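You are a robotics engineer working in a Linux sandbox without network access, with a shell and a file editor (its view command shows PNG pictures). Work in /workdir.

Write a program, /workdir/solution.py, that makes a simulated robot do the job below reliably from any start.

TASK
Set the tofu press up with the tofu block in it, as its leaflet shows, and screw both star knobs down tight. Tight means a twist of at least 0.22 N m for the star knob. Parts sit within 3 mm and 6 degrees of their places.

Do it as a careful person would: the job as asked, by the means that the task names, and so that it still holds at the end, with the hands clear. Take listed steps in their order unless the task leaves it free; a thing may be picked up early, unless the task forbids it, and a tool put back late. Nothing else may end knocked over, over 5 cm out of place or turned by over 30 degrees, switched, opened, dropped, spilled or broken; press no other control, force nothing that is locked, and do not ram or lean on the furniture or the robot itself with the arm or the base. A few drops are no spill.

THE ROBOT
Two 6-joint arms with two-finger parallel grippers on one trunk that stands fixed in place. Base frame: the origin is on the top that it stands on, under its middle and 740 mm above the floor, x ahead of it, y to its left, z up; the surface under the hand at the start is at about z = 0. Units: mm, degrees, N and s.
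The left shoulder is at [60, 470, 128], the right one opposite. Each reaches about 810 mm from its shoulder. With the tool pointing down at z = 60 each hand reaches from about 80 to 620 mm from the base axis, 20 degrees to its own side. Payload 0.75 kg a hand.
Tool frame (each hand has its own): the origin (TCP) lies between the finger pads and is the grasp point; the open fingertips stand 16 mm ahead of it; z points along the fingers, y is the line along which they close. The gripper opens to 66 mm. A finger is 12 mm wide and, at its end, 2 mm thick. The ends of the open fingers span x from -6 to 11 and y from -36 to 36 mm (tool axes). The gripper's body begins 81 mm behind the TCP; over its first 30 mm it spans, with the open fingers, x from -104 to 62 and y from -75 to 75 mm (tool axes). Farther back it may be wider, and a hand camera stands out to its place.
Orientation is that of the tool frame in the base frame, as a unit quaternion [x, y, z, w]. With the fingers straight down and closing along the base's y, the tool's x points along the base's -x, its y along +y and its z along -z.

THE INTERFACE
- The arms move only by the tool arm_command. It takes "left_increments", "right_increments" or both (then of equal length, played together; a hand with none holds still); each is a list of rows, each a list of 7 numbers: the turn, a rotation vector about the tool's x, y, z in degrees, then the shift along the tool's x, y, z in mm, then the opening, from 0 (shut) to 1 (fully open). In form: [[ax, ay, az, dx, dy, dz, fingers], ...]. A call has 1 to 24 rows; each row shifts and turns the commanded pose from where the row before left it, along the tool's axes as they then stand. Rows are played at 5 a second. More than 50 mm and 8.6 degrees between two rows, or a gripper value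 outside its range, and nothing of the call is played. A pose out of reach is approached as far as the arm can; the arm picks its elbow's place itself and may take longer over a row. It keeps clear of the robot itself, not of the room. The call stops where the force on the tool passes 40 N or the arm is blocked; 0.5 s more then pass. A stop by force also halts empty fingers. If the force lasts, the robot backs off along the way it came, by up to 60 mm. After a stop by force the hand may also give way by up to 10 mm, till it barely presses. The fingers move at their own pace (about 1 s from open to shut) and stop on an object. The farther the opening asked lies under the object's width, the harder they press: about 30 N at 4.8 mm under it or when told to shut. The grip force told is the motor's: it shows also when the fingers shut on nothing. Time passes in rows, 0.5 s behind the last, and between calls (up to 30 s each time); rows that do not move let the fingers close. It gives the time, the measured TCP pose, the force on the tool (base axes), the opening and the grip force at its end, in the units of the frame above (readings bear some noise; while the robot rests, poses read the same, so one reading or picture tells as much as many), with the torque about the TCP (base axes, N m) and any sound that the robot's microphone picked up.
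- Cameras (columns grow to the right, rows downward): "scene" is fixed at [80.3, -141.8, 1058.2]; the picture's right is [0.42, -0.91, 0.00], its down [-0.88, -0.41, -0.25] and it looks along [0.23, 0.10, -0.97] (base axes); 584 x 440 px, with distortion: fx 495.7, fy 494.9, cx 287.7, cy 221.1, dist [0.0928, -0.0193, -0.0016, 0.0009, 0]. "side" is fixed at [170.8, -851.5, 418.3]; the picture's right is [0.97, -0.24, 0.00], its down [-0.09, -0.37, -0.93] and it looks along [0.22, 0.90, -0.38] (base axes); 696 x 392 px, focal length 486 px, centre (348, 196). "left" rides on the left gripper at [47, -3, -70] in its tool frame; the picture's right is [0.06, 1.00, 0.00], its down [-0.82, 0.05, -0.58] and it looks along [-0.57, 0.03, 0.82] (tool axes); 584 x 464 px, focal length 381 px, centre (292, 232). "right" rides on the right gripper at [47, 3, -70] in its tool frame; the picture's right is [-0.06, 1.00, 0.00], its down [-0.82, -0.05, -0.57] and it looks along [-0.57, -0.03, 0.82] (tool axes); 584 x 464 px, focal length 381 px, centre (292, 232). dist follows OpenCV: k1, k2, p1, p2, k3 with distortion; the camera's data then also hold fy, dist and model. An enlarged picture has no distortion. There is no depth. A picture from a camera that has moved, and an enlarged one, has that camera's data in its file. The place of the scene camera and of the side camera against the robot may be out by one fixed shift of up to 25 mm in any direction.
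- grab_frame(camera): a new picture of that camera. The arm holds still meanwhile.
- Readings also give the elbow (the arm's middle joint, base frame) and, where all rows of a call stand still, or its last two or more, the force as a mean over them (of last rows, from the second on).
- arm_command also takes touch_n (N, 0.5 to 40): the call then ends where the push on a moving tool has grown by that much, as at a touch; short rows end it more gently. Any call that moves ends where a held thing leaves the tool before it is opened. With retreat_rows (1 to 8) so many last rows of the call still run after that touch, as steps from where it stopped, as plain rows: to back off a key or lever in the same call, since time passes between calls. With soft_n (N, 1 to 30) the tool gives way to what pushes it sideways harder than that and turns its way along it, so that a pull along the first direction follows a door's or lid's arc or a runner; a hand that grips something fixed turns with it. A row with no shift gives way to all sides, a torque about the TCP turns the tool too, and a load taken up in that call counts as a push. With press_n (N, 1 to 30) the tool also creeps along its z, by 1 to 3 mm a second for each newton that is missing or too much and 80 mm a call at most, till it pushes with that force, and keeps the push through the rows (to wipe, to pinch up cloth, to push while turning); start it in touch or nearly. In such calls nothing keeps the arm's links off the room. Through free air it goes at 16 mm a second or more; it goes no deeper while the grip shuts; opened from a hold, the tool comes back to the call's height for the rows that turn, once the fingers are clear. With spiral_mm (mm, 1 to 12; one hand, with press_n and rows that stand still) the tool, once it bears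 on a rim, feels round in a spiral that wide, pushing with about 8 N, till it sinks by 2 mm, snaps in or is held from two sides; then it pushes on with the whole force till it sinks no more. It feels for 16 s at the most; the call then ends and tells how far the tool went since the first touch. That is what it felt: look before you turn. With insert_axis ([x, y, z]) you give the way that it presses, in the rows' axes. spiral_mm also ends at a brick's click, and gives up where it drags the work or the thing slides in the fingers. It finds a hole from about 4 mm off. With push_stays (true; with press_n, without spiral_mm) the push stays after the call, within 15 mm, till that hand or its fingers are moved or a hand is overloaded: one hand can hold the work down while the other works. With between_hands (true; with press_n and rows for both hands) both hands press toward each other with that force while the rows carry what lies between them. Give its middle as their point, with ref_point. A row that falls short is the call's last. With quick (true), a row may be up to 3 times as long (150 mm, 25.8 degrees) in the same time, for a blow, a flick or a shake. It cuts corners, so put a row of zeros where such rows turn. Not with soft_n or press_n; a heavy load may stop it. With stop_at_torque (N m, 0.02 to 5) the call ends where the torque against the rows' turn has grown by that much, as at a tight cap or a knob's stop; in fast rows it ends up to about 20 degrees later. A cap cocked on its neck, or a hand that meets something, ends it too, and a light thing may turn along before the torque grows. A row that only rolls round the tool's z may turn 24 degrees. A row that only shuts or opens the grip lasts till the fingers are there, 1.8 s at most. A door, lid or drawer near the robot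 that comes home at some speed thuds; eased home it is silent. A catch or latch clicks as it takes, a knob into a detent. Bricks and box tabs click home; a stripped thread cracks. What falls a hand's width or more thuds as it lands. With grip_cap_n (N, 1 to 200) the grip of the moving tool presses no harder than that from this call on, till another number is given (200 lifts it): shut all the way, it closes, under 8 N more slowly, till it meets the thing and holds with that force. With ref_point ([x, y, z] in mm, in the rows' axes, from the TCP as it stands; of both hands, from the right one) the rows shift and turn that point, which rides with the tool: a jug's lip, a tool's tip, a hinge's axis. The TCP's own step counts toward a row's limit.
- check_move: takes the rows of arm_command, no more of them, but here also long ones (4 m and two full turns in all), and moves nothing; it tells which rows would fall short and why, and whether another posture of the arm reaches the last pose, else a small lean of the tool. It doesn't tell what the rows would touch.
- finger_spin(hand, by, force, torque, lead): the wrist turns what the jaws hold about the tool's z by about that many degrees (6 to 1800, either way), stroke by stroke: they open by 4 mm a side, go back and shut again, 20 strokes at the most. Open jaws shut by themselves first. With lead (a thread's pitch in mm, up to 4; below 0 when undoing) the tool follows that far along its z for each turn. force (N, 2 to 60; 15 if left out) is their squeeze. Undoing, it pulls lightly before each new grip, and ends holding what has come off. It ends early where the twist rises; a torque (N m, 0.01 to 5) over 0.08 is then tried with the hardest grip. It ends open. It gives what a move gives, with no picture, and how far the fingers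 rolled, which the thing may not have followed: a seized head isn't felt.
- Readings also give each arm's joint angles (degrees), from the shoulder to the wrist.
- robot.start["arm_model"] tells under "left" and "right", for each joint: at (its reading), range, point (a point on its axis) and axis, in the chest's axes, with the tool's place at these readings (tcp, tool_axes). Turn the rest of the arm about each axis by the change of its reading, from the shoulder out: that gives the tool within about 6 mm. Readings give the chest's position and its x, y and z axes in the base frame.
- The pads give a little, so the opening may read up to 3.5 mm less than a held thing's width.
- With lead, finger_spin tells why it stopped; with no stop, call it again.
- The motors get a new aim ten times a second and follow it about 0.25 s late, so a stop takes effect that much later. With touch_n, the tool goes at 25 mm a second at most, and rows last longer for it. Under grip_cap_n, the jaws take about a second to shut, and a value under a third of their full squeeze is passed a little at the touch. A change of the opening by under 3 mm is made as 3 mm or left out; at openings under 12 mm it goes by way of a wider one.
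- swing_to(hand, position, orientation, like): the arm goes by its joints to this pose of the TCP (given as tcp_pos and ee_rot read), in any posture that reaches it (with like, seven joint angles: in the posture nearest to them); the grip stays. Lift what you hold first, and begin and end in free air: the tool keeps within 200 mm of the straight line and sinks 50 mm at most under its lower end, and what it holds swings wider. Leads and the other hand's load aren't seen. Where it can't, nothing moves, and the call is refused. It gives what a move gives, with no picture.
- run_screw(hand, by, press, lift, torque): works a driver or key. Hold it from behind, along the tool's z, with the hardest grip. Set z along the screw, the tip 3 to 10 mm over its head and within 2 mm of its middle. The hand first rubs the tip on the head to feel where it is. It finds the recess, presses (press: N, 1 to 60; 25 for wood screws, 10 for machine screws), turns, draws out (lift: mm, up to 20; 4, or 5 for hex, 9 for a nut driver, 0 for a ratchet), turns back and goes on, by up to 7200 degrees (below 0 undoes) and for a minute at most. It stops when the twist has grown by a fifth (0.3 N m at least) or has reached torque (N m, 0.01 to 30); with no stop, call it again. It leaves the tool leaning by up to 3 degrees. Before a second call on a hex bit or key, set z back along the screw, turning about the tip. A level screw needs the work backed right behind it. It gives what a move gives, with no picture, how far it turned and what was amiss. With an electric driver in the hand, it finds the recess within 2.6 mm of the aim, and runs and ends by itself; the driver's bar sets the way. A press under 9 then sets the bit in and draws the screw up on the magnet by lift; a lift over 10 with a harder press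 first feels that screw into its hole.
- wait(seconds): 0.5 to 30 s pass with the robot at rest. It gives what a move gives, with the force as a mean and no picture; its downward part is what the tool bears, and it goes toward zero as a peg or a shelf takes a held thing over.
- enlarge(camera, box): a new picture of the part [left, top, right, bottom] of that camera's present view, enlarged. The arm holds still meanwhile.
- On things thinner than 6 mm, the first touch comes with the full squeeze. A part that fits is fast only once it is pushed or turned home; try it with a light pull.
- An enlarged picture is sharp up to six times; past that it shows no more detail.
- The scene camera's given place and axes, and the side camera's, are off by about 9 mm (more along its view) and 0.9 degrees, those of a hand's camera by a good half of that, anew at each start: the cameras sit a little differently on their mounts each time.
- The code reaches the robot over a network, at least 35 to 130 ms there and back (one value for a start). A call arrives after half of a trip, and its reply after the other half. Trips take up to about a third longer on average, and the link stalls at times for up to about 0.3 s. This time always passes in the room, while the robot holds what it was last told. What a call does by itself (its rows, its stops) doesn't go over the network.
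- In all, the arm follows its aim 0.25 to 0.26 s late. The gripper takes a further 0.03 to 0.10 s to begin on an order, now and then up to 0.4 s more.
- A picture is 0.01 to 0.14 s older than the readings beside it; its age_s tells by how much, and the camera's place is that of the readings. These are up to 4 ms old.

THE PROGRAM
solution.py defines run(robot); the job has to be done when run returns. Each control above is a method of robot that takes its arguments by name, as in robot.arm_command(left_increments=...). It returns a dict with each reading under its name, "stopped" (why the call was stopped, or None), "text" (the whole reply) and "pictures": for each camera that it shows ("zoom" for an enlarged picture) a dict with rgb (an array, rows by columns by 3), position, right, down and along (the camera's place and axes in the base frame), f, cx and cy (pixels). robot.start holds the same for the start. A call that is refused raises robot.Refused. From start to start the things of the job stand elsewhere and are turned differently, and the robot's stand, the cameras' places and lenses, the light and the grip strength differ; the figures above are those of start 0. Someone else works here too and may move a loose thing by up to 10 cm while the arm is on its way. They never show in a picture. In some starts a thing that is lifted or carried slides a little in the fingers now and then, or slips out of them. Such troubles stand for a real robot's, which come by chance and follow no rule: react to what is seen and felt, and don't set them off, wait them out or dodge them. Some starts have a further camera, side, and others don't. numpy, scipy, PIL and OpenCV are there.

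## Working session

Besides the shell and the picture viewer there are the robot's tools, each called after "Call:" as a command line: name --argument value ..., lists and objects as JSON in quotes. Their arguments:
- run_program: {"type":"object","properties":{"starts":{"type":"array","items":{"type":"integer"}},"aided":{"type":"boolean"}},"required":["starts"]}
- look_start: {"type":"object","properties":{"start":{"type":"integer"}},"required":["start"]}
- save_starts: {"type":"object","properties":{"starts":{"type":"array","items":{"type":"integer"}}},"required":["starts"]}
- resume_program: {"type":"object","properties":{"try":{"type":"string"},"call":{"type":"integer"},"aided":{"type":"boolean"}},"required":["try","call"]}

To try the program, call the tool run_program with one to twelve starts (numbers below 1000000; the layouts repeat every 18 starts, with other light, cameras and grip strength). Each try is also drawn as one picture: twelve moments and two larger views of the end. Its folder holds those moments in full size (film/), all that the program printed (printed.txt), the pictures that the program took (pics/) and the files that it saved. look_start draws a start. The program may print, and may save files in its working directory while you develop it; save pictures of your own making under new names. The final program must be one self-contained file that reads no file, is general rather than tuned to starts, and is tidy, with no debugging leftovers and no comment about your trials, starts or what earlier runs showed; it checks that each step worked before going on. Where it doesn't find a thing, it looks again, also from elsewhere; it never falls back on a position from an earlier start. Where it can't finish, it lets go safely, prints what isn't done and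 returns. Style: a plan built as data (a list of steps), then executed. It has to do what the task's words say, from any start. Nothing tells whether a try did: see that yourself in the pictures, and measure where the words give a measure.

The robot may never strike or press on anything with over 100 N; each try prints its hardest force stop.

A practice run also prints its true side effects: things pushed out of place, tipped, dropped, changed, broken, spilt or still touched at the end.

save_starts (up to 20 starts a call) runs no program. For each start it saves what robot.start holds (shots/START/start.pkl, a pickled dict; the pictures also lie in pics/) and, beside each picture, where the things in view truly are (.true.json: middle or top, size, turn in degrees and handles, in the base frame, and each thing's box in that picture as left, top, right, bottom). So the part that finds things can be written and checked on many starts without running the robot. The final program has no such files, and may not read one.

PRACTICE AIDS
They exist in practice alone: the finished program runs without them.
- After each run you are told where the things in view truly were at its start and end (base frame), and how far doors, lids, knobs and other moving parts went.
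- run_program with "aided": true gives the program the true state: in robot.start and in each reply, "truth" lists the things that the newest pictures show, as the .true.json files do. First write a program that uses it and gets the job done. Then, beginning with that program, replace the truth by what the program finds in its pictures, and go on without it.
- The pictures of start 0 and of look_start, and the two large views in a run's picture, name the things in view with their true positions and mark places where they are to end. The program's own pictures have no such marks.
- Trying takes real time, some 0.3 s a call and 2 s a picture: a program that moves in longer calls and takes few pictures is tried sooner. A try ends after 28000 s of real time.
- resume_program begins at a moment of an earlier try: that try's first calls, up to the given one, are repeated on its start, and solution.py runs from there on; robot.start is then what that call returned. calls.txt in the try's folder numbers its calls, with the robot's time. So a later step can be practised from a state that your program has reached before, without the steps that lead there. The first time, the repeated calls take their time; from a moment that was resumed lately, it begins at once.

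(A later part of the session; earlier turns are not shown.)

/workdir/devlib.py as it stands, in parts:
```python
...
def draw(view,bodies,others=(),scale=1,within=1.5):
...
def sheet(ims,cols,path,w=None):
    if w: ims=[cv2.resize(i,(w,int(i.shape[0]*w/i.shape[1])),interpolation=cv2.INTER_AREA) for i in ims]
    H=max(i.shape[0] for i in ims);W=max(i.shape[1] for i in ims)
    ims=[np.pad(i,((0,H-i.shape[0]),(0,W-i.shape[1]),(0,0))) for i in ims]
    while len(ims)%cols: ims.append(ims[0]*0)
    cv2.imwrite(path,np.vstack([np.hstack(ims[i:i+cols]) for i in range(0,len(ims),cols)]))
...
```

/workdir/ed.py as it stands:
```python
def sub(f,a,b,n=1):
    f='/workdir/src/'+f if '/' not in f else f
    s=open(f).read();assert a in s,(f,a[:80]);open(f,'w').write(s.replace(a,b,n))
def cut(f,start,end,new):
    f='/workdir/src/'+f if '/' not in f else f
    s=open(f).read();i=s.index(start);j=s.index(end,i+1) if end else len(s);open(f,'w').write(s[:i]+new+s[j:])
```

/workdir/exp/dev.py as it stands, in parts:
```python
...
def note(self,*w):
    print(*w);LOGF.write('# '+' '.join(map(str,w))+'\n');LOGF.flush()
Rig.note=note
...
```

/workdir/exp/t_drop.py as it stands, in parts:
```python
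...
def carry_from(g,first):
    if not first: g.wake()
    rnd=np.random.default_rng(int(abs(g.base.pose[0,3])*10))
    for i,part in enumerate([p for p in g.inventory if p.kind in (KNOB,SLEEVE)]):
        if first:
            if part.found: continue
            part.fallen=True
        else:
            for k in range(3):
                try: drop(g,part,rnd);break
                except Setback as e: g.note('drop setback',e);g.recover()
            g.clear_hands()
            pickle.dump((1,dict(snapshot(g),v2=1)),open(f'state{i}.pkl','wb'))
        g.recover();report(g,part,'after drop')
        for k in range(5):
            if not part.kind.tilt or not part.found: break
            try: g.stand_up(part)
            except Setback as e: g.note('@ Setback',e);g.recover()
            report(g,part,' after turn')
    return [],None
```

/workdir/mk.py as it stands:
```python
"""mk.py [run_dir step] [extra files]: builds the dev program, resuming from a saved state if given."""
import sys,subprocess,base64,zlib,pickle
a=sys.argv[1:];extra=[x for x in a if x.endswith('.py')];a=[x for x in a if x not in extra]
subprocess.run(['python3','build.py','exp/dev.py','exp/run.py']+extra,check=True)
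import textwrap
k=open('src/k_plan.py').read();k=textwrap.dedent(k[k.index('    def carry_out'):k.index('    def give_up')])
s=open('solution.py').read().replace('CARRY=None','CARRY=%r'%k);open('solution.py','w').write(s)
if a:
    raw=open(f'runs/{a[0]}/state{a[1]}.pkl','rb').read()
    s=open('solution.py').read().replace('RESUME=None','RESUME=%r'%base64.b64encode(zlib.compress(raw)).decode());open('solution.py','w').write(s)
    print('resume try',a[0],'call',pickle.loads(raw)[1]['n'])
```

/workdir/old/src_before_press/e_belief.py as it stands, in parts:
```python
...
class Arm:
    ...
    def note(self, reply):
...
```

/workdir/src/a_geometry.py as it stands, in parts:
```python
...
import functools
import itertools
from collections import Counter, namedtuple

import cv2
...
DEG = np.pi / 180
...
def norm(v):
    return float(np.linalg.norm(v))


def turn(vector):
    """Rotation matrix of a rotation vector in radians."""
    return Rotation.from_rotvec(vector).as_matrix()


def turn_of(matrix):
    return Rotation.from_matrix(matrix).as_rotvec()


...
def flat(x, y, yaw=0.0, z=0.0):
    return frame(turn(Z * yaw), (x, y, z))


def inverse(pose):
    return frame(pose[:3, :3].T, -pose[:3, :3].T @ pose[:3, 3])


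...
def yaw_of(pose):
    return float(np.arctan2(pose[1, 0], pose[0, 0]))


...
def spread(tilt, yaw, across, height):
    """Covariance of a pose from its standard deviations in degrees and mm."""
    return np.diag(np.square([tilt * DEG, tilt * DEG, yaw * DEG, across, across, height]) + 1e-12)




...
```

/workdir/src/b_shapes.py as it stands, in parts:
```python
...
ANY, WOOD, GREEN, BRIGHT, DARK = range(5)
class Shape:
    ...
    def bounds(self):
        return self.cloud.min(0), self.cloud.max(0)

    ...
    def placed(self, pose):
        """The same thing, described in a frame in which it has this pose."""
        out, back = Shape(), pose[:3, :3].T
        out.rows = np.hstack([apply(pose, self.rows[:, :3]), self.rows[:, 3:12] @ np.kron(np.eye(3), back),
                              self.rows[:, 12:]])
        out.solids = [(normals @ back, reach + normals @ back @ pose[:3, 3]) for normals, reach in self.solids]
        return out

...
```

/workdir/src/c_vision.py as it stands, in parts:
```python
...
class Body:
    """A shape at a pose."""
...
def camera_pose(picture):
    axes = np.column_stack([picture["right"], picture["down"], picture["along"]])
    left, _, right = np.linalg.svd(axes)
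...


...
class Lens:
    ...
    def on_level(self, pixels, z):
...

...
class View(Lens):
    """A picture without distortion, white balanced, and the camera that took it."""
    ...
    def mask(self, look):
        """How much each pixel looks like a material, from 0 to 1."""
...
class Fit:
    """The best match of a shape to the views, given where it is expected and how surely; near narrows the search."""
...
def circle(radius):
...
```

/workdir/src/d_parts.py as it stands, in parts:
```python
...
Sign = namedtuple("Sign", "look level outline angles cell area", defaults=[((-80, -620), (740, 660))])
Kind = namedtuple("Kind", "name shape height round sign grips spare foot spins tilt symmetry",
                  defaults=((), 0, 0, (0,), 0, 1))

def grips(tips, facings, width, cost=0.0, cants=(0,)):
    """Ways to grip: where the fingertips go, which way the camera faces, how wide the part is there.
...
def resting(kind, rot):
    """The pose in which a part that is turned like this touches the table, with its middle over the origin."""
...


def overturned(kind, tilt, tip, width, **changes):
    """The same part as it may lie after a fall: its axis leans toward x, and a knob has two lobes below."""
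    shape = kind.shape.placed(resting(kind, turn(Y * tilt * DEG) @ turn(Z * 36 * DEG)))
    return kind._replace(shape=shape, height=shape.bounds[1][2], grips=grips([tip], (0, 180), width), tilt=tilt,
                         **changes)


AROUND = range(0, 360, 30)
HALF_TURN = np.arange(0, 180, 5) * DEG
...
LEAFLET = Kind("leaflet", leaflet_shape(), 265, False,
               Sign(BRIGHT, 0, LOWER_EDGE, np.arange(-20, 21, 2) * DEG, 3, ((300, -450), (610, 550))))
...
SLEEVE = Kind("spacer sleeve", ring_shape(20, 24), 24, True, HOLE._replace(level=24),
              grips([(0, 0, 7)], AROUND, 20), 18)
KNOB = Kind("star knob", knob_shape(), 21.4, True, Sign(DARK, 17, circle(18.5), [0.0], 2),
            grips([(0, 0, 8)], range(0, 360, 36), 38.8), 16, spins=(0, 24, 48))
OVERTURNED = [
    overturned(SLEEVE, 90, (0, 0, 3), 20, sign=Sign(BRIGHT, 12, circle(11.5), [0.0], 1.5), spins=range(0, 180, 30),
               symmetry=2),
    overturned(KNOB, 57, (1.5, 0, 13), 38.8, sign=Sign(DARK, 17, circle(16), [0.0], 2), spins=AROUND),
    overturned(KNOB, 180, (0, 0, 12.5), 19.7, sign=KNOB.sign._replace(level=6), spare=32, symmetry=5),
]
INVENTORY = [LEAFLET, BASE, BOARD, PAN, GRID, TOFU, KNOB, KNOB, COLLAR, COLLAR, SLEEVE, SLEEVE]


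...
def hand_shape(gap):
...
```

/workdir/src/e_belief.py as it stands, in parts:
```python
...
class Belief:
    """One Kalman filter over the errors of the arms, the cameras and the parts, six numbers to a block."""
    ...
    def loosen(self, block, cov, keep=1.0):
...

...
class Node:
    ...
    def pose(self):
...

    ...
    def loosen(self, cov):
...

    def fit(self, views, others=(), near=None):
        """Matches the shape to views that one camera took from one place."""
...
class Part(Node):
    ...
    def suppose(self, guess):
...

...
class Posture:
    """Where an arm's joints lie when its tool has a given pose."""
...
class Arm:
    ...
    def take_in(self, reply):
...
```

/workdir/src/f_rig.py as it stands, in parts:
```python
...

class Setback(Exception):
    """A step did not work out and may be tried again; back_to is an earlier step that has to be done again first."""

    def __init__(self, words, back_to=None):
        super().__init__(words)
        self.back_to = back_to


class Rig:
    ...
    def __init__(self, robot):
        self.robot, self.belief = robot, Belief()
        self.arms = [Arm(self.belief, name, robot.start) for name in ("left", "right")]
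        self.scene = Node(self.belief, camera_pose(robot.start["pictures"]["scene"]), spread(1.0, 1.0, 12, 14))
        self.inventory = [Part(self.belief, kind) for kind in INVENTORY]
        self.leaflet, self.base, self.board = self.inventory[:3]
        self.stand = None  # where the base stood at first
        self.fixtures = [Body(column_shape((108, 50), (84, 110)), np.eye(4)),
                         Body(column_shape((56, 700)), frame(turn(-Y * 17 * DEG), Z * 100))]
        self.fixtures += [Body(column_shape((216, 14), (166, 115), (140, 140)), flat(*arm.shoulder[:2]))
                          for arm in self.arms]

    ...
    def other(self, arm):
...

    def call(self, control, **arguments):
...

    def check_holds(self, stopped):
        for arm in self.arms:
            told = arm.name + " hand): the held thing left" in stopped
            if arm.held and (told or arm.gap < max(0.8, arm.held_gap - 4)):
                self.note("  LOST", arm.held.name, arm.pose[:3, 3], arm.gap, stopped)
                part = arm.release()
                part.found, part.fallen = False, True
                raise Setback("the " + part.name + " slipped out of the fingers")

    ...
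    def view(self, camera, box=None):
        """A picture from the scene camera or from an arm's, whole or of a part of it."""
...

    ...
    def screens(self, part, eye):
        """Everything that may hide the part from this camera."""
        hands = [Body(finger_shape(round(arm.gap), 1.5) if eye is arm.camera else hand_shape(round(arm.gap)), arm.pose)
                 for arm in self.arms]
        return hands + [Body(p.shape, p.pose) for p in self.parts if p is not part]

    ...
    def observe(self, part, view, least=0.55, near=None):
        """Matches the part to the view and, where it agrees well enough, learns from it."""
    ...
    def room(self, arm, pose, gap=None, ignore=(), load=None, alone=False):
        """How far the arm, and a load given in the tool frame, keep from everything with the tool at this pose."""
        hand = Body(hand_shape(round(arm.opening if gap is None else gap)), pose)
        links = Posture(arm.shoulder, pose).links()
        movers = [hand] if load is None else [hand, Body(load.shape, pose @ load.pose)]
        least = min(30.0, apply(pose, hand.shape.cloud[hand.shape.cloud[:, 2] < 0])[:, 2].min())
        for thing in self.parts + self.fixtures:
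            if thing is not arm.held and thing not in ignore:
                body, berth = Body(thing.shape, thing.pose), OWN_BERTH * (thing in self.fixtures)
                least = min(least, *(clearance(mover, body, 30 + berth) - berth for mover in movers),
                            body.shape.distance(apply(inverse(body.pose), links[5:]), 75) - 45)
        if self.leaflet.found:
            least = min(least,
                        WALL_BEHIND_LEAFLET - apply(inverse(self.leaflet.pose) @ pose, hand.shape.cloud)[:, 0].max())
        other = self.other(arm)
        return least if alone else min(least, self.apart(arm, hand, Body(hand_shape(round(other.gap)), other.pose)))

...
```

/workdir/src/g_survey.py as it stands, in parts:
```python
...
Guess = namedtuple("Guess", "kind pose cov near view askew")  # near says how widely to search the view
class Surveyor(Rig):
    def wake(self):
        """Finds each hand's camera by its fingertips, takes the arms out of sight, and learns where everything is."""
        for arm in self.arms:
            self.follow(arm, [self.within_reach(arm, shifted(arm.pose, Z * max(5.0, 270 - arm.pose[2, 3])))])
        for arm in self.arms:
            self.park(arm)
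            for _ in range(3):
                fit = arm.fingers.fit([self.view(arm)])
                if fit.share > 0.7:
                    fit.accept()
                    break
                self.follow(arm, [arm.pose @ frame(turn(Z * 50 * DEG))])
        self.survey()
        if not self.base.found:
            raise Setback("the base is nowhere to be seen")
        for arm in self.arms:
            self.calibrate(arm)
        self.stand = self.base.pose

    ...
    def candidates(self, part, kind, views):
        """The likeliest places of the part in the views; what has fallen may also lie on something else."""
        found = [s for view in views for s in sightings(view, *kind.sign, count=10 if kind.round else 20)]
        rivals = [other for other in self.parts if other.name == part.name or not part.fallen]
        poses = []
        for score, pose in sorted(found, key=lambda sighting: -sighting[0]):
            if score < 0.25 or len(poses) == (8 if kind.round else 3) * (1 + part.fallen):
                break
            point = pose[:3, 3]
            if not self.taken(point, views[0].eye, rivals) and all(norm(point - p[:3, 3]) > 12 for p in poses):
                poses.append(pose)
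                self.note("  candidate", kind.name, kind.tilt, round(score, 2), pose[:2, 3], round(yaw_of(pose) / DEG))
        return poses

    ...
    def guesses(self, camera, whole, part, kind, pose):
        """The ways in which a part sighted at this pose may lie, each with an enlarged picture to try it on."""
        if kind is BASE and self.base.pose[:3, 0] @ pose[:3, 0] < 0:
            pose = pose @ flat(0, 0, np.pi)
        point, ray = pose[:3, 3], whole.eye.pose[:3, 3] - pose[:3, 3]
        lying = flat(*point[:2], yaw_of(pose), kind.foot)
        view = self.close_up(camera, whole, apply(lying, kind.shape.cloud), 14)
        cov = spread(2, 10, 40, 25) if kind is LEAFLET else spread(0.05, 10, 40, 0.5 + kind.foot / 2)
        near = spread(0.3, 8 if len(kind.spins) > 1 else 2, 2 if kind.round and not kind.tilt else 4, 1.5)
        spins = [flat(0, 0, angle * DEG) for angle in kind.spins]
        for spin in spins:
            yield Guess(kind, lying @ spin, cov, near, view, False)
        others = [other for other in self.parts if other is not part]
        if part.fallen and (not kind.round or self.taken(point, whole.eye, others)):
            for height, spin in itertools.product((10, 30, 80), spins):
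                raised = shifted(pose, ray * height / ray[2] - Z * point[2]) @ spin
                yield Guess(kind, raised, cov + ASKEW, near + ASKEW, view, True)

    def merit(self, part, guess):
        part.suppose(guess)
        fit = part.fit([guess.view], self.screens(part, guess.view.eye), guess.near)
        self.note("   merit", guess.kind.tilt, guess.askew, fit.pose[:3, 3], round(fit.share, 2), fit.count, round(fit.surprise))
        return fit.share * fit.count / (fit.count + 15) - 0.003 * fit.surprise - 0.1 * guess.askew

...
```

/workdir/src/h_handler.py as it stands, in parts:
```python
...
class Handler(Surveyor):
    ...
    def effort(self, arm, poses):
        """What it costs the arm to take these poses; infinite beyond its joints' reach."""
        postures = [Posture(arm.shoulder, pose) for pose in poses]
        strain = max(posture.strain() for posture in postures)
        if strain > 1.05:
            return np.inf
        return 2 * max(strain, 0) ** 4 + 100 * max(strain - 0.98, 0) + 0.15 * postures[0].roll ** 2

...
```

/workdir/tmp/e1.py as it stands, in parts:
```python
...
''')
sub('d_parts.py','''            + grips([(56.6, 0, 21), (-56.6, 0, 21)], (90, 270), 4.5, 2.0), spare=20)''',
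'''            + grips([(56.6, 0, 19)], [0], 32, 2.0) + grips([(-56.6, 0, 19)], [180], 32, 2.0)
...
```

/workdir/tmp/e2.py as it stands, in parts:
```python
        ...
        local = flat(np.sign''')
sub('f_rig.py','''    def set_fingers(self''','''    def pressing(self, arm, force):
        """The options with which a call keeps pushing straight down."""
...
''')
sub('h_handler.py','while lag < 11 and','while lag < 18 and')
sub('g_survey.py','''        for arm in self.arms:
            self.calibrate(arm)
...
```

```bash
cd /workdir; tail -3 runs/082_start7/calls.txt; grep -c merit runs/082_start7/fits.txt; ls -la --time-style=full-iso runs/082_start7/{fits.txt,state0.pkl,moves.txt} | cut -c30-; tail -c 300 runs/082_start7/printed.txt; grep -H "^# @" runs/082_*/fits.txt | sed 's/runs\/082_//; s/.fits.txt:# @//' | cut -c1-150
```

```text
148 92.7 s enlarge
149 92.8 s enlarge
150 92.8 s enlarge
317
32 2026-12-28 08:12:47.091775716 +0000 runs/082_start7/fits.txt
49 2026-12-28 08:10:52.399770233 +0000 runs/082_start7/moves.txt
36 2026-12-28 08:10:51.503770190 +0000 runs/082_start7/state0.pkl

   merit 57 True [285.8  136.64  10.29] 0.34 41 2
   merit 57 True [281.67 132.25  30.33] 0.31 45 1
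   merit 57 True [282.1  135.45  29.3 ] 0.4 45 1
   merit 57 True [285.22 124.46  31.36] 0.32 62 3
   merit 57 True [276.47 127.23  30.61] 0.24 62 0
   merit 57 True [293.82 126.32  29.06] 0.27 62 1
start10 after drop star knob found True tilt 180 true 180 off [-0. -0.  1.] at [ 371. -161.   10.] call 165 cpu 84
start10  after turn star knob found True tilt 57 true 90 off [ -58. -219.  -86.] at [375.  20. 104.] call 316 cpu 229
start10 Setback the star knob is not where it was
start10  after turn star knob found True tilt 57 true 90 off [ -91. -357.  -69.] at [408. 158.  87.] call 451 cpu 344
start10 Setback the star knob is not where it was
start10  after turn star knob found True tilt 57 true 90 off [ 205. -425.  -23.] at [112. 226.  41.] call 586 cpu 461
start10 Setback the star knob is not where it was
start10  after turn star knob found True tilt 0 true 90 off [-176. -370.  -75.] at [493. 171.  93.] call 724 cpu 578
start10 after drop star knob found True tilt 0 true 90 off [-174. -369.  -76.] at [491. 170.  94.] call 922 cpu 740
start10 after drop spacer sleeve found True tilt 0 true 0 off [-135.  168.   -0.] at [ 303. -484.   12.] call 1052 cpu 813
start10 after drop spacer sleeve found True tilt 90 true 90 off [-1.  0.  0.] at [ 164. -317.   10.] call 1178 cpu 875
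start10 Setback the right hand met something on its way down
start10  after turn spacer sleeve found True tilt 90 true 90 off [-2.  0.  0.] at [ 171. -317.   10.] call 1327 cpu 960
start10  after turn spacer sleeve found True tilt 0 true 180 off [-0. -1. -0.] at [ 198. -148.   12.] call 1400 cpu 999
start8 after drop star knob found True tilt 57 true 0 off [-121. -302.  -82.] at [482. 168.  93.] call 221 cpu 157
start8 Setback the star knob is not where it was
start8  after turn star knob found True tilt 0 true 0 off [-182. -265.  -12.] at [543. 131.  23.] call 357 cpu 285
start8 after drop star knob found True tilt 57 true 180 off [ -68. -281.  -83.] at [487. 177.  94.] call 560 cpu 502
start8 Setback the star knob is not where it was
start8  after turn star knob found True tilt 57 true 180 off [ -68. -281.  -83.] at [487. 177.  94.] call 695 cpu 643
start8 Setback the star knob is not where it was
start8  after turn star knob found True tilt 57 true 180 off [ -62. -271.  -82.] at [481. 167.  93.] call 830 cpu 794
start8 Setback the star knob is not where it was
start8  after turn star knob found True tilt 57 true 180 off [ -69. -282.  -83.] at [488. 178.  94.] call 966 cpu 947
start8 Setback the star knob is not where it was
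start8  after turn star knob found True tilt 57 true 180 off [ 236. -365.  -26.] at [183. 261.  37.] call 1101 cpu 1093
start8 Setback the star knob is not where it was
start8  after turn star knob found True tilt 57 true 180 off [ -70. -283.  -84.] at [489. 179.  95.] call 1238 cpu 1276
start8 after drop spacer sleeve found True tilt 90 true 90 off [-2.  3.  0.] at [ 323. -187.   10.] call 1366 cpu 1363
start8  after turn spacer sleeve found True tilt 0 true 0 off [-4.  0. -0.] at [130.  89.  12.] call 1446 cpu 1418
start8 after drop spacer sleeve found True tilt 90 true 90 off [-2.  3.  0.] at [ 282. -132.   10.] call 1573 cpu 1507
start8 Setback the spacer sleeve slipped out of the fingers
start8  after turn spacer sleeve found True tilt 0 true 180 off [-6. -1.  8.] at [162. 248.  12.] call 1735 cpu 1658
start9 after drop star knob found True tilt 57 true 57 off [-361. -466.  -12.] at [447. 160.  26.] call 159 cpu 84
start9 Setback no hand can take the star knob to its place
start9  after turn star knob found True tilt 57 true 0 off [-201. -562.    8.] at [465. 161.   3.] call 183 cpu 127
start9 Setback no hand can take the star knob to its place
start9  after turn star knob found True tilt 57 true 0 off [-201. -562.    8.] at [465. 161.   3.] call 199 cpu 152
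start9 Setback no hand can take the star knob to its place
start9  after turn star knob found True tilt 57 true 0 off [-201. -561.    7.] at [465. 160.   4.] call 215 cpu 175
start9 Setback no hand can take the star knob to its place
start9  after turn star knob found True tilt 57 true 0 off [-200. -561.    7.] at [464. 160.   4.] call 231 cpu 198
start9 Setback no hand can take the star knob to its place
start9  after turn star knob found True tilt 57 true 0 off [-200. -560.    7.] at [464. 159.   4.] call 304 cpu 278
start9 after drop star knob found True tilt 57 true 57 off [-333. -465.  -82.] at [419. 159.  96.] call 448 cpu 385
start9 Setback the star knob is not where it was
start9  after turn star knob found True tilt 57 true 57 off [-325. -488.  -76.] at [411. 182.  90.] call 593 cpu 543
start9 Setback the star knob is not where it was
start9  after turn star knob found True tilt 57 true 57 off [-373. -435.   -4.] at [459. 129.  18.] call 674 cpu 606
start9 Setback no hand can take the star knob to its place
start9  after turn star knob found True tilt 57 true 57 off [-373. -435.   -4.] at [459. 129.  18.] call 690 cpu 645
start9 Setback no hand can take the star knob to its place
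start9  after turn star knob found True tilt 57 true 57 off [-373. -435.   -4.] at [459. 129.  18.] call 706 cpu 685
start9 Setback no hand can take the star knob to its place
start9  after turn star knob found True tilt 57 true 57 off [-373. -435.   -4.] at [459. 129.  18.] call 722 cpu 725
start9 after drop spacer sleeve found True tilt 90 true 90 off [1. 1. 0.] at [234.  22.  10.] call 802 cpu 746
start9  after turn spacer sleeve found True tilt 0 true 0 off [3. 0. 0.] at [130. -89.  12.] call 878 cpu 810
start9 after drop spacer sleeve found True tilt 0 true 180 off [2. 1. 0.] at [186. -86.  12.] call 959 cpu 832
```

```bash
cd /workdir; cat > tmp/m.py <<'E'
import re,sys
for run in sys.argv[1:]:
    L=open(f'runs/{run}/fits.txt').read().split('\n');cur=[];k=0;cand=[]
    for l in L:
        m=re.match(r'# +merit (\d+) (\w+) \[(.*)\] (\S+) (\d+) (\d+)',l)
        if l.startswith('#   candidate'): cand.append(l[13:])
        if m: cur.append((float(m[4])*int(m[5])/(int(m[5])+15)-.003*int(m[6])-.1*(m[2]=='True'),m[1],m[2][0],[round(float(v)) for v in m[3].split()],m[4],m[5]))
        elif l.startswith('# @') and cur:
            if 'drop' in l or k<2:
                cur.sort(reverse=True);print(run[4:],l[3:90],len(cur))
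                print('    ',' | '.join('%.2f %s%s %s %s n%s'%c for c in cur[:3]))
                print('   F',' | '.join('%.2f %s%s %s %s n%s'%c for c in [c for c in cur if c[2]=='F'][:3]))
            cur=[];k+=1;cand=[]
E
python3 tmp/m.py 082_start8 082_start9 082_start10 | cut -c1-170; grep "candidate star" runs/082_start8/fits.txt | sed -n 3,30p | cut -c24- | paste - - -
python3 - <<'E'
import glob
for r in sorted(glob.glob('/workdir/runs/079_*')):
    L=[l.split() for l in open(r+'/calls.txt') if l[0].isdigit()]
    print(r[-3:],sorted([round(float(b[1])-float(a[1])) for a,b in zip(L,L[1:])])[-4:],end='; ')
E
```

```text
start8  after drop star knob found True tilt 57 true 0 off [-121. -302.  -82.] at [482. 168.   1170
     0.53 57T [487, 166, 76] 0.75 n92 | 0.48 57F [206, -204, 0] 0.58 n69 | 0.46 57T [524, 149, 39] 0.65 n113
   F 0.48 57F [206, -204, 0] 0.58 n69 | 0.40 57F [542, 142, 0] 0.7 n20 | 0.39 57F [206, -204, 0] 0.51 n68
start8   after turn star knob found True tilt 0 true 0 off [-182. -265.  -12.] at [543. 131.   1233
     0.47 57F [206, -204, 0] 0.57 n69 | 0.45 57T [521, 136, 30] 0.73 n48 | 0.41 57F [542, 144, 0] 0.74 n19
   F 0.47 57F [206, -204, 0] 0.57 n69 | 0.41 57F [542, 144, 0] 0.74 n19 | 0.38 57F [206, -204, 0] 0.5 n68
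start8  after drop star knob found True tilt 57 true 180 off [ -68. -281.  -83.] at [487. 177. 1971
     0.77 180F [422, -106, 0] 0.89 n100 | 0.75 180F [422, -106, 0] 0.87 n100 | 0.72 180F [422, -106, -1] 0.86 n100
   F 0.77 180F [422, -106, 0] 0.89 n100 | 0.75 180F [422, -106, 0] 0.87 n100 | 0.72 180F [422, -106, -1] 0.86 n100
start8  after drop spacer sleeve found True tilt 90 true 90 off [-2.  3.  0.] at [ 323. -187.  1033
     0.75 90F [323, -187, 0] 0.9 n73 | 0.74 90F [323, -187, 0] 0.95 n60 | 0.72 90F [323, -187, 0] 0.92 n73
   F 0.75 90F [323, -187, 0] 0.9 n73 | 0.74 90F [323, -187, 0] 0.95 n60 | 0.72 90F [323, -187, 0] 0.92 n73
start8  after drop spacer sleeve found True tilt 90 true 90 off [-2.  3.  0.] at [ 282. -132.  1006
     0.69 90F [282, -132, 0] 0.88 n56 | 0.67 90F [282, -132, 0] 0.87 n54 | 0.64 90F [282, -132, 0] 0.86 n56
   F 0.69 90F [282, -132, 0] 0.88 n56 | 0.67 90F [282, -132, 0] 0.87 n54 | 0.64 90F [282, -132, 0] 0.86 n56
start9  after drop star knob found True tilt 57 true 57 off [-361. -466.  -12.] at [447. 160.  630
     0.45 57T [444, 161, 8] 0.74 n46 | 0.42 57F [454, 160, 0] 0.56 n45 | 0.41 57T [416, 158, 81] 0.64 n61
   F 0.42 57F [454, 160, 0] 0.56 n45 | 0.37 57F [80, -308, 0] 0.46 n63 | 0.37 0F [75, -303, 0] 0.46 n59
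start9   after turn star knob found True tilt 57 true 0 off [-200. -560.    7.] at [464. 159.  630
     0.37 57F [80, -307, 0] 0.46 n63 | 0.35 57F [140, 237, 0] 0.46 n52 | 0.34 57F [310, 508, 0] 0.57 n23
   F 0.37 57F [80, -307, 0] 0.46 n63 | 0.35 57F [140, 237, 0] 0.46 n52 | 0.34 57F [310, 508, 0] 0.57 n23
start9  after drop star knob found True tilt 57 true 57 off [-333. -465.  -82.] at [419. 159.  1224
     0.68 180F [300, -447, 0] 0.81 n79 | 0.65 180F [300, -447, 0] 0.8 n79 | 0.65 180F [300, -447, 0] 0.79 n81
   F 0.68 180F [300, -447, 0] 0.81 n79 | 0.65 180F [300, -447, 0] 0.8 n79 | 0.65 180F [300, -447, 0] 0.79 n81
start9  after drop spacer sleeve found True tilt 90 true 90 off [1. 1. 0.] at [234.  22.  10.] 394
     0.72 90F [234, 22, 0] 0.89 n65 | 0.70 90F [234, 22, 0] 0.92 n53 | 0.69 90F [234, 22, 0] 0.88 n65
   F 0.72 90F [234, 22, 0] 0.89 n65 | 0.70 90F [234, 22, 0] 0.92 n53 | 0.69 90F [234, 22, 0] 0.88 n65
start9  after drop spacer sleeve found True tilt 0 true 180 off [2. 1. 0.] at [186. -86.  12.] 391
     0.83 0F [186, -86, 0] 0.99 n78 | 0.55 0F [299, -447, 0] 0.69 n61 | 0.52 90F [310, 510, 0] 1.0 n16
   F 0.83 0F [186, -86, 0] 0.99 n78 | 0.55 0F [299, -447, 0] 0.69 n61 | 0.52 90F [310, 510, 0] 1.0 n16
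start10  after drop star knob found True tilt 180 true 180 off [-0. -0.  1.] at [ 371. -161.    576
     0.69 180F [372, -161, 0] 0.82 n87 | 0.66 180F [372, -161, 0] 0.78 n86 | 0.65 180F [372, -161, 0] 0.79 n86
   F 0.69 180F [372, -161, 0] 0.82 n87 | 0.66 180F [372, -161, 0] 0.78 n86 | 0.65 180F [372, -161, 0] 0.79 n86
start10   after turn star knob found True tilt 57 true 90 off [ -58. -219.  -86.] at [375.  20. 1449
     0.41 57T [376, 18, 86] 0.71 n41 | 0.41 0T [494, 169, 83] 0.81 n26 | 0.41 57T [412, 167, 73] 0.68 n87
   F 0.37 57F [325, 460, 0] 0.5 n46 | 0.36 0F [321, -201, 0] 0.47 n60 | 0.36 57F [324, 460, 0] 0.47 n47
start10  after drop star knob found True tilt 0 true 90 off [-174. -369.  -76.] at [491. 170.   1998
     0.79 180F [304, -486, 0] 0.94 n82 | 0.78 180F [304, -486, 0] 0.93 n81 | 0.75 180F [304, -486, 0] 0.93 n82
   F 0.79 180F [304, -486, 0] 0.94 n82 | 0.78 180F [304, -486, 0] 0.93 n81 | 0.75 180F [304, -486, 0] 0.93 n82
start10  after drop spacer sleeve found True tilt 0 true 0 off [-135.  168.   -0.] at [ 303. -4 964
     0.59 0F [303, -484, 0] 0.73 n62 | 0.50 90F [314, 490, 0] 1.0 n15 | 0.48 0T [286, -469, 33] 0.7 n76
   F 0.59 0F [303, -484, 0] 0.73 n62 | 0.50 90F [314, 490, 0] 1.0 n15 | 0.46 90F [314, 497, 0] 1.0 n13
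start10  after drop spacer sleeve found True tilt 90 true 90 off [-1.  0.  0.] at [ 164. -317.  892
     0.68 90F [164, -317, 0] 0.91 n45 | 0.66 90F [164, -317, 1] 0.91 n45 | 0.65 90F [164, -317, 0] 0.87 n52
   F 0.68 90F [164, -317, 0] 0.91 n45 | 0.66 90F [164, -317, 1] 0.91 n45 | 0.65 90F [164, -317, 0] 0.87 n52
 0 0.91 [ 176.77 -159.83] 0	 0 0.89 [ 354.77 -141.83] 0	 0 0.81 [ 294.77 -169.83] 0
 0 0.8 [ 270.77 -267.83] 0	 0 0.68 [421.06 424.74] 0	 0 0.66 [369.06 422.74] 0
 0 0.96 [194.28 126.2 ] 0	 0 0.94 [174.28  60.2 ] 0	 0 0.89 [ 354.25 -142.77] 0
 0 0.8 [ 294.25 -170.77] 0	 0 0.8 [ 270.25 -268.77] 0	 0 0.68 [423.16 423.68] 0
 0 0.66 [371.16 421.68] 0	 0 0.6 [713.68 287.18] 0	 0 0.95 [206.33 132.87] 0
 0 0.95 [186.33  64.87] 0	 0 0.94 [ 204.39 -206.86] 0	 0 0.82 [ 302.39 -166.86] 0
 0 0.78 [ 276.39 -264.86] 0	 0 0.68 [437.99 427.9 ] 0	 0 0.65 [387.99 425.9 ] 0
 0 0.58 [104.   254.23] 0	 0 0.58 [ 583.21 -207.33] 0	 0 0.55 [552.41 138.68] 0
 0 0.54 [ 601.21 -209.33] 0	 0 0.54 [411.99 423.9 ] 0	 0 0.54 [570.41 106.68] 0
 0 0.53 [394.33 -65.13] 0		
143 [6, 6, 8, 10]; 144 [9, 12, 13, 14]; 145 [6, 6, 10, 17]; 146 [31, 31, 31, 31]; 147 [7, 7, 15, 30]; 148 [6, 6, 7, 18]; 149 [6, 7, 10, 15]; 150 [6, 6, 8, 14]; 151 [8, 14, 17, 20]; 152 [6, 6, 6, 13]; 153 [7, 8, 13, 14]; 154 [6, 6, 7, 10]; 
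```

```bash
cd /workdir; ls runs/081_start4/pics | grep zoom.png | tr '\n' ' '; cat > tmp/f.py <<'E'
from devlib import *
ims=[]
def load(p):
    d=json.load(open(p[:-3]+'json'));d['rgb']=cv2.imread(p)[:,:,::-1];return View(d,Body(None,camera_pose(d)))
for p in sorted(glob.glob('runs/081_start4/pics/*zoom.png'))[:4]:
    v=load(p);m=cv2.GaussianBlur(v.mask(DARK)*(v.grey<62),(0,0),3)>.5
    n,lab,st,cen=cv2.connectedComponentsWithStats(m.astype(np.uint8));k=1+np.argmin(np.linalg.norm(cen[1:]-v.size/2,axis=1)+1e3*(st[1:,4]<800))
    c=v.on_level(cen[k],17);kind=OVERTURNED[1];res=[]
    for sp in (0,):
      for a in range(0,360,30):
        f=Fit(kind.shape,flat(*c[:2],a*DEG),spread(0.05,10,40,3),[v],near=spread(.3,8,4,1.5));res.append((f.share,a,f))
    res.sort(key=lambda r:-r[0]);f=res[0][2];print(p[-12:],[(round(r[0],2),r[1]) for r in res[:4]],f.count,f.pose[:3,3],yaw_of(f.pose)/DEG)
    g=Fit(kind.shape,f.pose,spread(15,10,5,5),[v],near=spread(10,5,2,2),tries=4);print('  free',round(g.share,2),turn_of((inverse(f.pose)@g.pose)[:3,:3])/DEG)
    ims+=[draw(v,[Body(kind.shape,f.pose)]),draw(v,[Body(kind.shape,g.pose)])]
sheet(ims,4,'tmp/c.png',380)
E
PYTHONPATH=. python3 tmp/f.py
```

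```text
175_zoom.png 178_zoom.png 182_zoom.png 186_zoom.png 190_zoom.png 193_zoom.png 196_zoom.png 201_zoom.png Traceback (most recent call last):
  File "/workdir/tmp/f.py", line 1, in <module>
    from devlib import *
  File "/workdir/devlib.py", line 2, in <module>
    import numpy as np,cv2
ModuleNotFoundError: No module named 'cv2'
```

View /workdir/tmp/c.png

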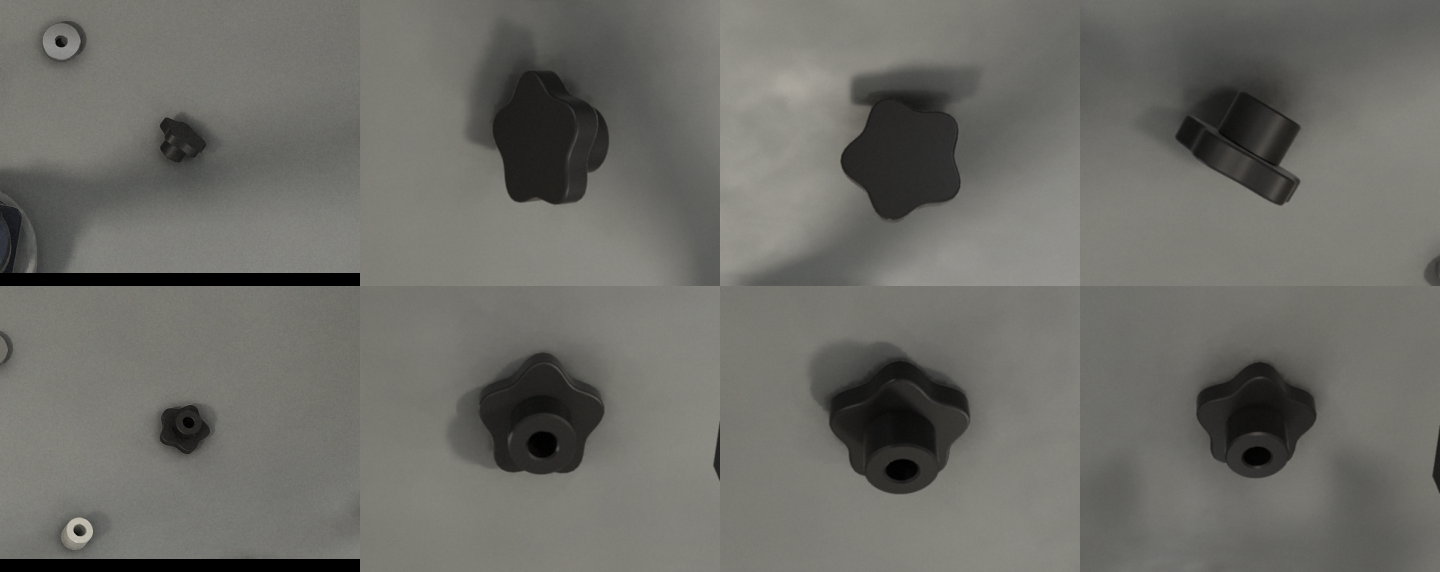

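```bash
cd /workdir; cp tmp/f.py t7.py; python3 t7.py
```

```text
175_zoom.png [(0.66, 330), (0.58, 300), (0.43, 0), (0.37, 60)] 56 [ 123.33 -149.34   -0.05] -33.7782119483166
  free 0.85 [-13.44   0.99  -4.4 ]
178_zoom.png [(0.36, 0), (0.36, 330), (0.26, 210), (0.26, 270)] 154 [ 117.7  -139.38   -6.83] -43.185575113990744
  free 0.85 [-14.48  -1.83   0.35]
182_zoom.png [(0.44, 270), (0.44, 300), (0.44, 330), (0.41, 240)] 137 [ 121.58 -140.06   -5.38] -63.24495866283213
  free 0.84 [-9.66 -9.64 14.92]
186_zoom.png [(0.72, 300), (0.71, 0), (0.71, 330), (0.26, 60)] 89 [ 111.29 -136.61   -2.54] -36.24519668663266
  free 0.83 [-9.84 -2.59 -6.18]
```

View /workdir/tmp/c.png

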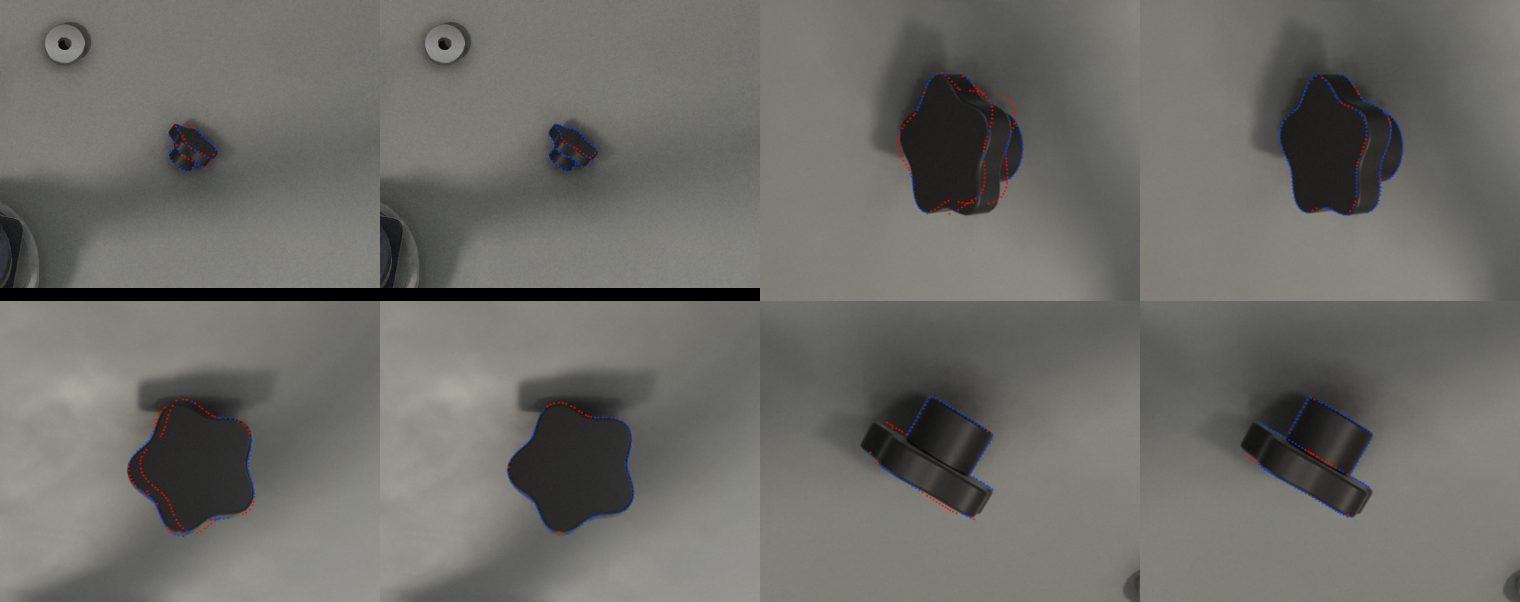

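```bash
cd /workdir; for r in 082_start8 082_start9 082_start10; do grep -v "merit\|candidate" runs/$r/fits.txt | grep "^#" | grep -A7 "hold \(spacer\|star\)" | grep -v "^--" | cut -c1-150 | tail -22 | grep -v "@\|down"; echo; done; ./mv 082_start10 1180 1205 135 | tail -8
```

```text
# hold spacer sleeve right 5.15 [0. 0. 3.] 0.0 lean -30  
#   grip spacer sleeve 18.9 200 [-3.42  0.65 17.73] [-1.  -0.1  3.4]
#   load [-2.71 -0.   18.04] 1.7 18.9
#   load [-2.77 -0.02 18.05] 83.8 18.9
# hold spacer sleeve right 1.08 [0. 0. 3.] 0.0 lean 6  ('relay', array([140., -60.]))
#   grip spacer sleeve 18.9 200 [ 0.69  0.07 19.83] [1.5 0.8 5.5]
#   load [-0.11 -0.02 20.62] 1.6 18.9
#   load [-0.1  -0.02 20.62] 0.4 18.9
# hold spacer sleeve right 6.14 [0. 0. 3.] 0.0 lean -30  
#   grip spacer sleeve 18.9 200 [-2.93 -1.11 18.18] [-0.5  0.1  0.7]
#   load [-2.99  0.03 18.31] 1.0 18.9
#   LOST spacer sleeve [162.93 141.83  82.74] 0.0 stopped in row 8 (right hand): the held thing left the tool; the commanded pose is now the measured 
# DONE

# hold spacer sleeve right 5.72 [0. 0. 3.] 180.0 lean 42  
#   grip spacer sleeve 18.9 200 [ 8.47 -1.09 20.8 ] [0.  0.8 2.5]
#   load [ 7.9  -0.13 22.91] 1.8 18.9
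#   load [ 8.01 -0.15 22.84] 84.1 18.9

#   load [-8.98 -0.19 26.43] 1.9 18.7
#   load [-8.68 -0.21 26.28] 81.7 18.7
# hold spacer sleeve right 6.01 [0. 0. 3.] 0.0 lean -30  
#   grip spacer sleeve 18.7 200 [-4.52 -0.73 19.38] [0.3 1.3 2.9]
#   load [-5.16 -0.25 19.9 ] 1.2 18.7
#   load [-5.55 -0.24 20.25] 84.6 18.4
# hold spacer sleeve right 6.07 [0. 0. 3.] 0.0 lean -30  
#   grip spacer sleeve 18.7 200 [-4.09 -0.83 20.51] [0.7 0.2 1. ]
#   load [-3.95 -0.21 20.73] 0.8 18.7
#   load [-4.01 -0.29 20.79] 84.7 18.7

1196 r 1 d [-0. -1.8 -6.1] -> [318.4 -188.5 63.] F [-0.9 0.2 1.2] gap 18.4 | gri74,250,19 blo269,453,25 boa399,-330,17
1199 r 4 d [-0.6 -1. -21.9] -> [319.2 -187.8 47.] F [-1.3 -2. 9.5] gap 18.4 | gri74,250,19 blo269,453,25 boa399,-330,17
1200 r 3 d [-1.5 -1.6 -16.9] -> [318.5 -185.8 46.3] F [-3.1 -4.7 29.8] gap 18.7 | gri74,250,19 blo269,453,25 boa399,-330,17
1201 l 3 d [0. 0. 0.] ['grip_cap_n'] -> [236.8 513. 299.5] F [0.2 0.3 -0.6] gap 66.0 | gri74,250,19 blo269,453,25 boa399,-330,17
1202 r 24 d [-58.6 62.5 33.] -> [200.1 -297. 108.8] F [2.6 1.2 -0.2] gap 18.4 | gri74,250,19 blo269,453,25 boa399,-330,17
1203 r 10 d [-28.7 -19.8 -67.1] -> [174.5 -321.4 41.9] F [-0.3 0.3 2.2] gap 18.4 | gri74,250,19 blo269,453,25 boa399,-330,17
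1204 r 3 d [-1.1 7.3 19.3] -> [170.3 -316.5 55.3] F [0.3 -0.2 -2.7] gap 18.4 | gri74,250,19 blo269,453,25 boa399,-330,17
1205 r 1 d [1.7 1.6 4.1] -> [171.6 -315. 59.6] F [0.5 0.2 -2.3] gap 18.4 | gri74,250,19 blo269,453,25 boa399,-330,17
```

```bash
cd /workdir; cat > tmp/e.py <<'E'
import sys;sys.path.insert(0,'/workdir')
from ed import *
sub('a_geometry.py','import itertools\n','import itertools\nimport time\n')
sub('d_parts.py','''spins tilt symmetry",
                  defaults=((), 0, 0, (0,), 0, 1))''','''spins tilt symmetry wobble",
                  defaults=((), 0, 0, (0,), 0, 1, 0))''')
cut('d_parts.py','def overturned(','AROUND =','''def overturned(kind, tilt, roll, tip, width, **changes):
    """The same part as it may lie after a fall: rolled about its own axis, which leans toward x."""
    shape = kind.shape.placed(resting(kind, turn(Y * tilt * DEG) @ turn(Z * roll * DEG)))
    return kind._replace(shape=shape, height=shape.bounds[1][2], grips=grips([tip], (0, 180), width), tilt=tilt,
                         **changes)


''')
cut('d_parts.py','OVERTURNED = [','INVENTORY =','''OVERTURNED = [
    overturned(SLEEVE, 90, 0, (0, 0, 3), 20, sign=Sign(BRIGHT, 12, circle(11.5), [0.0], 1.5), spins=range(0, 180, 30),
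               symmetry=2),
    overturned(KNOB, 180, 36, (0, 0, 12.5), 19.7, sign=KNOB.sign._replace(level=6), spare=32, symmetry=5),
    *(overturned(KNOB, tilt, roll, tip, 38.8, sign=KNOB.sign._replace(outline=circle(16)), spins=AROUND, wobble=8)
      for tilt, tip in ((57, (1.5, 0, 12)), (90, (5, 0, 11))) for roll in (36, 12, 60)),
]
''')
sub('g_survey.py','''        rivals = [other for other in self.parts if other.name == part.name or not part.fallen]
''','''        small = part.fallen and kind.round
        rivals = [other for other in self.parts if other.name == part.name or not part.fallen
                  or (small and self.base not in (other, other.parent))]
''')
sub('g_survey.py','''            if score < 0.25 or len(poses) == (8 if kind.round else 3) * (1 + part.fallen):
''','''            if score < (0.45 if small else 0.25) or len(poses) == (6 if part.fallen else 8 if kind.round else 3):
''')
sub('g_survey.py','''        spins = [flat(0, 0, angle * DEG) for angle in kind.spins]
        for spin in spins:
            yield Guess(kind, lying @ spin, cov, near, view, False)
''','''        spins, wobble = [flat(0, 0, angle * DEG) for angle in kind.spins], spread(kind.wobble, 0, 0, kind.wobble / 5)
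        for spin in spins:
            yield Guess(kind, lying @ spin, cov + wobble, near + wobble, view, False)
''')
cut('g_survey.py','    def merit(self',None,'''    def best_guess(self, part, guesses):
        """The guess that the pictures bear out best, as a list that is empty where none is convincing."""
        best = (0.56, [])
        for guess in guesses:
            part.suppose(guess)
            fit, part.found = part.fit([guess.view], self.screens(part, guess.view.eye), guess.near), False
            merit = fit.share * fit.count / (fit.count + 15) - 0.003 * fit.surprise - 0.06 * guess.askew
            self.note("   merit", guess.kind.tilt, guess.askew, fit.pose[:3, 3], round(fit.share, 2), fit.count, round(fit.surprise))
            best = max(best, (merit, [guess]), key=lambda entry: entry[0])
            if merit > 0.68:
                break
        return best[1]

    def choose(self, part, guesses):
        """Takes the first guess that the part's whole shape bears out; of a small fallen part, only the best one."""
        for guess in self.best_guess(part, guesses) if part.fallen and part.kind.round else guesses:
            part.suppose(guess)
            part.found = self.observe(part, guess.view, 0.4 if guess.kind is LEAFLET else 0.6, guess.near)
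            if part.found:
                part.loosen(spread(0, 0.5, 2, 0))
                return
''')
sub('f_rig.py','''    def check_holds(self, stopped):''','''    def keep_in_touch(self):
        """Calls the robot now and then during a long search, so that it does not take the program for hung."""
        if time.monotonic() - self.last_call > SILENCE:
            self.call("wait", seconds=0.5)

    def check_holds(self, stopped):''')
sub('f_rig.py','''        for arm in self.arms:
            arm.take_in(reply)
''','''        self.last_call = time.monotonic()
        for arm in self.arms:
            arm.take_in(reply)
''')
sub('f_rig.py','''        self.robot, self.belief = robot, Belief()
''','''        self.robot, self.belief, self.last_call = robot, Belief(), time.monotonic()
''')
sub('f_rig.py','''

class Setback(Exception):''','''SILENCE = 45.0  # s


class Setback(Exception):''')
sub('f_rig.py','''        """Everything that may hide the part from this camera."""
''','''        """Everything that may hide the part from this camera."""
        self.keep_in_touch()
''')
sub('f_rig.py','''        hand = Body(hand_shape(round(arm.opening if gap is None else gap)), pose)
''','''        self.keep_in_touch()
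        hand = Body(hand_shape(round(arm.opening if gap is None else gap)), pose)
''')
sub('h_handler.py','''        postures = [Posture(arm.shoulder, pose) for pose in poses]
        strain''','''        self.keep_in_touch()
        postures = [Posture(arm.shoulder, pose) for pose in poses]
        strain''')
E
python3 tmp/e.py; sed -n 1,14p src/f_rig.py; sed -n '/def take_in/,/def release/p' src/e_belief.py | head -5; grep -n "def free_spots" -A9 src/h_handler.py | tail -3
```

```text
# ---------------------------------------------------------------- moving and looking

WALL_BEHIND_LEAFLET = 205.0
OWN_BERTH = 14.0  # mm; the robot keeps about this far from its own body
BEARING = 9.0  # N upward on the tool: clearly more than the joints' friction shows
SILENCE = 45.0  # s


class Setback(Exception):
    """A step did not work out and may be tried again; back_to is an earlier step that has to be done again first."""

    def __init__(self, words, back_to=None):
    def take_in(self, reply):
        read = frame(Rotation.from_quat(reply[self.name + "_ee_rot"]).as_matrix(), reply[self.name + "_tcp_pos"])
        step = np.zeros(6) if self.read is None else step_between(self.read, read)
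        keep = np.exp(-norm(step[3:]) / 350 - norm(step[:3]) / (80 * DEG))
        self.belief.loosen(self.slack_block, (1 - keep ** 2) * self.SLACK, keep)
84-                and all(clearance(Body(part.shape, spot), other, 30) >= 30 for other in others))
85-
86-    def relay_spots(self, part):
```

```bash
cd /workdir; cat > tmp/e.py <<'E'
import sys;sys.path.insert(0,'/workdir')
from ed import *
sub('f_rig.py','''            self.call("wait", seconds=0.5)
''','''            self.robot.wait(seconds=0.5)
            self.last_call = time.monotonic()
''')
sub('f_rig.py','SILENCE = 45.0  # s\n','SILENCE = 40.0  # s that the program may think without a word to the robot\n')
sub('/workdir/exp/t_drop.py','''        if first:
''','''        if time.process_time()>600: break
        if first:
''')
sub('/workdir/exp/t_drop.py','if not part.kind.tilt or not part.found: break','if not part.kind.tilt or not part.found or time.process_time()>700: break')
sub('/workdir/exp/dev.py','''    print(*w);LOGF''','''    if 'merit' not in w[0] and 'candidate' not in w[0]: print(*w)
    LOGF''')
E
python3 tmp/e.py; python3 mk.py exp/t_drop.py
```

```text
(no output)
```

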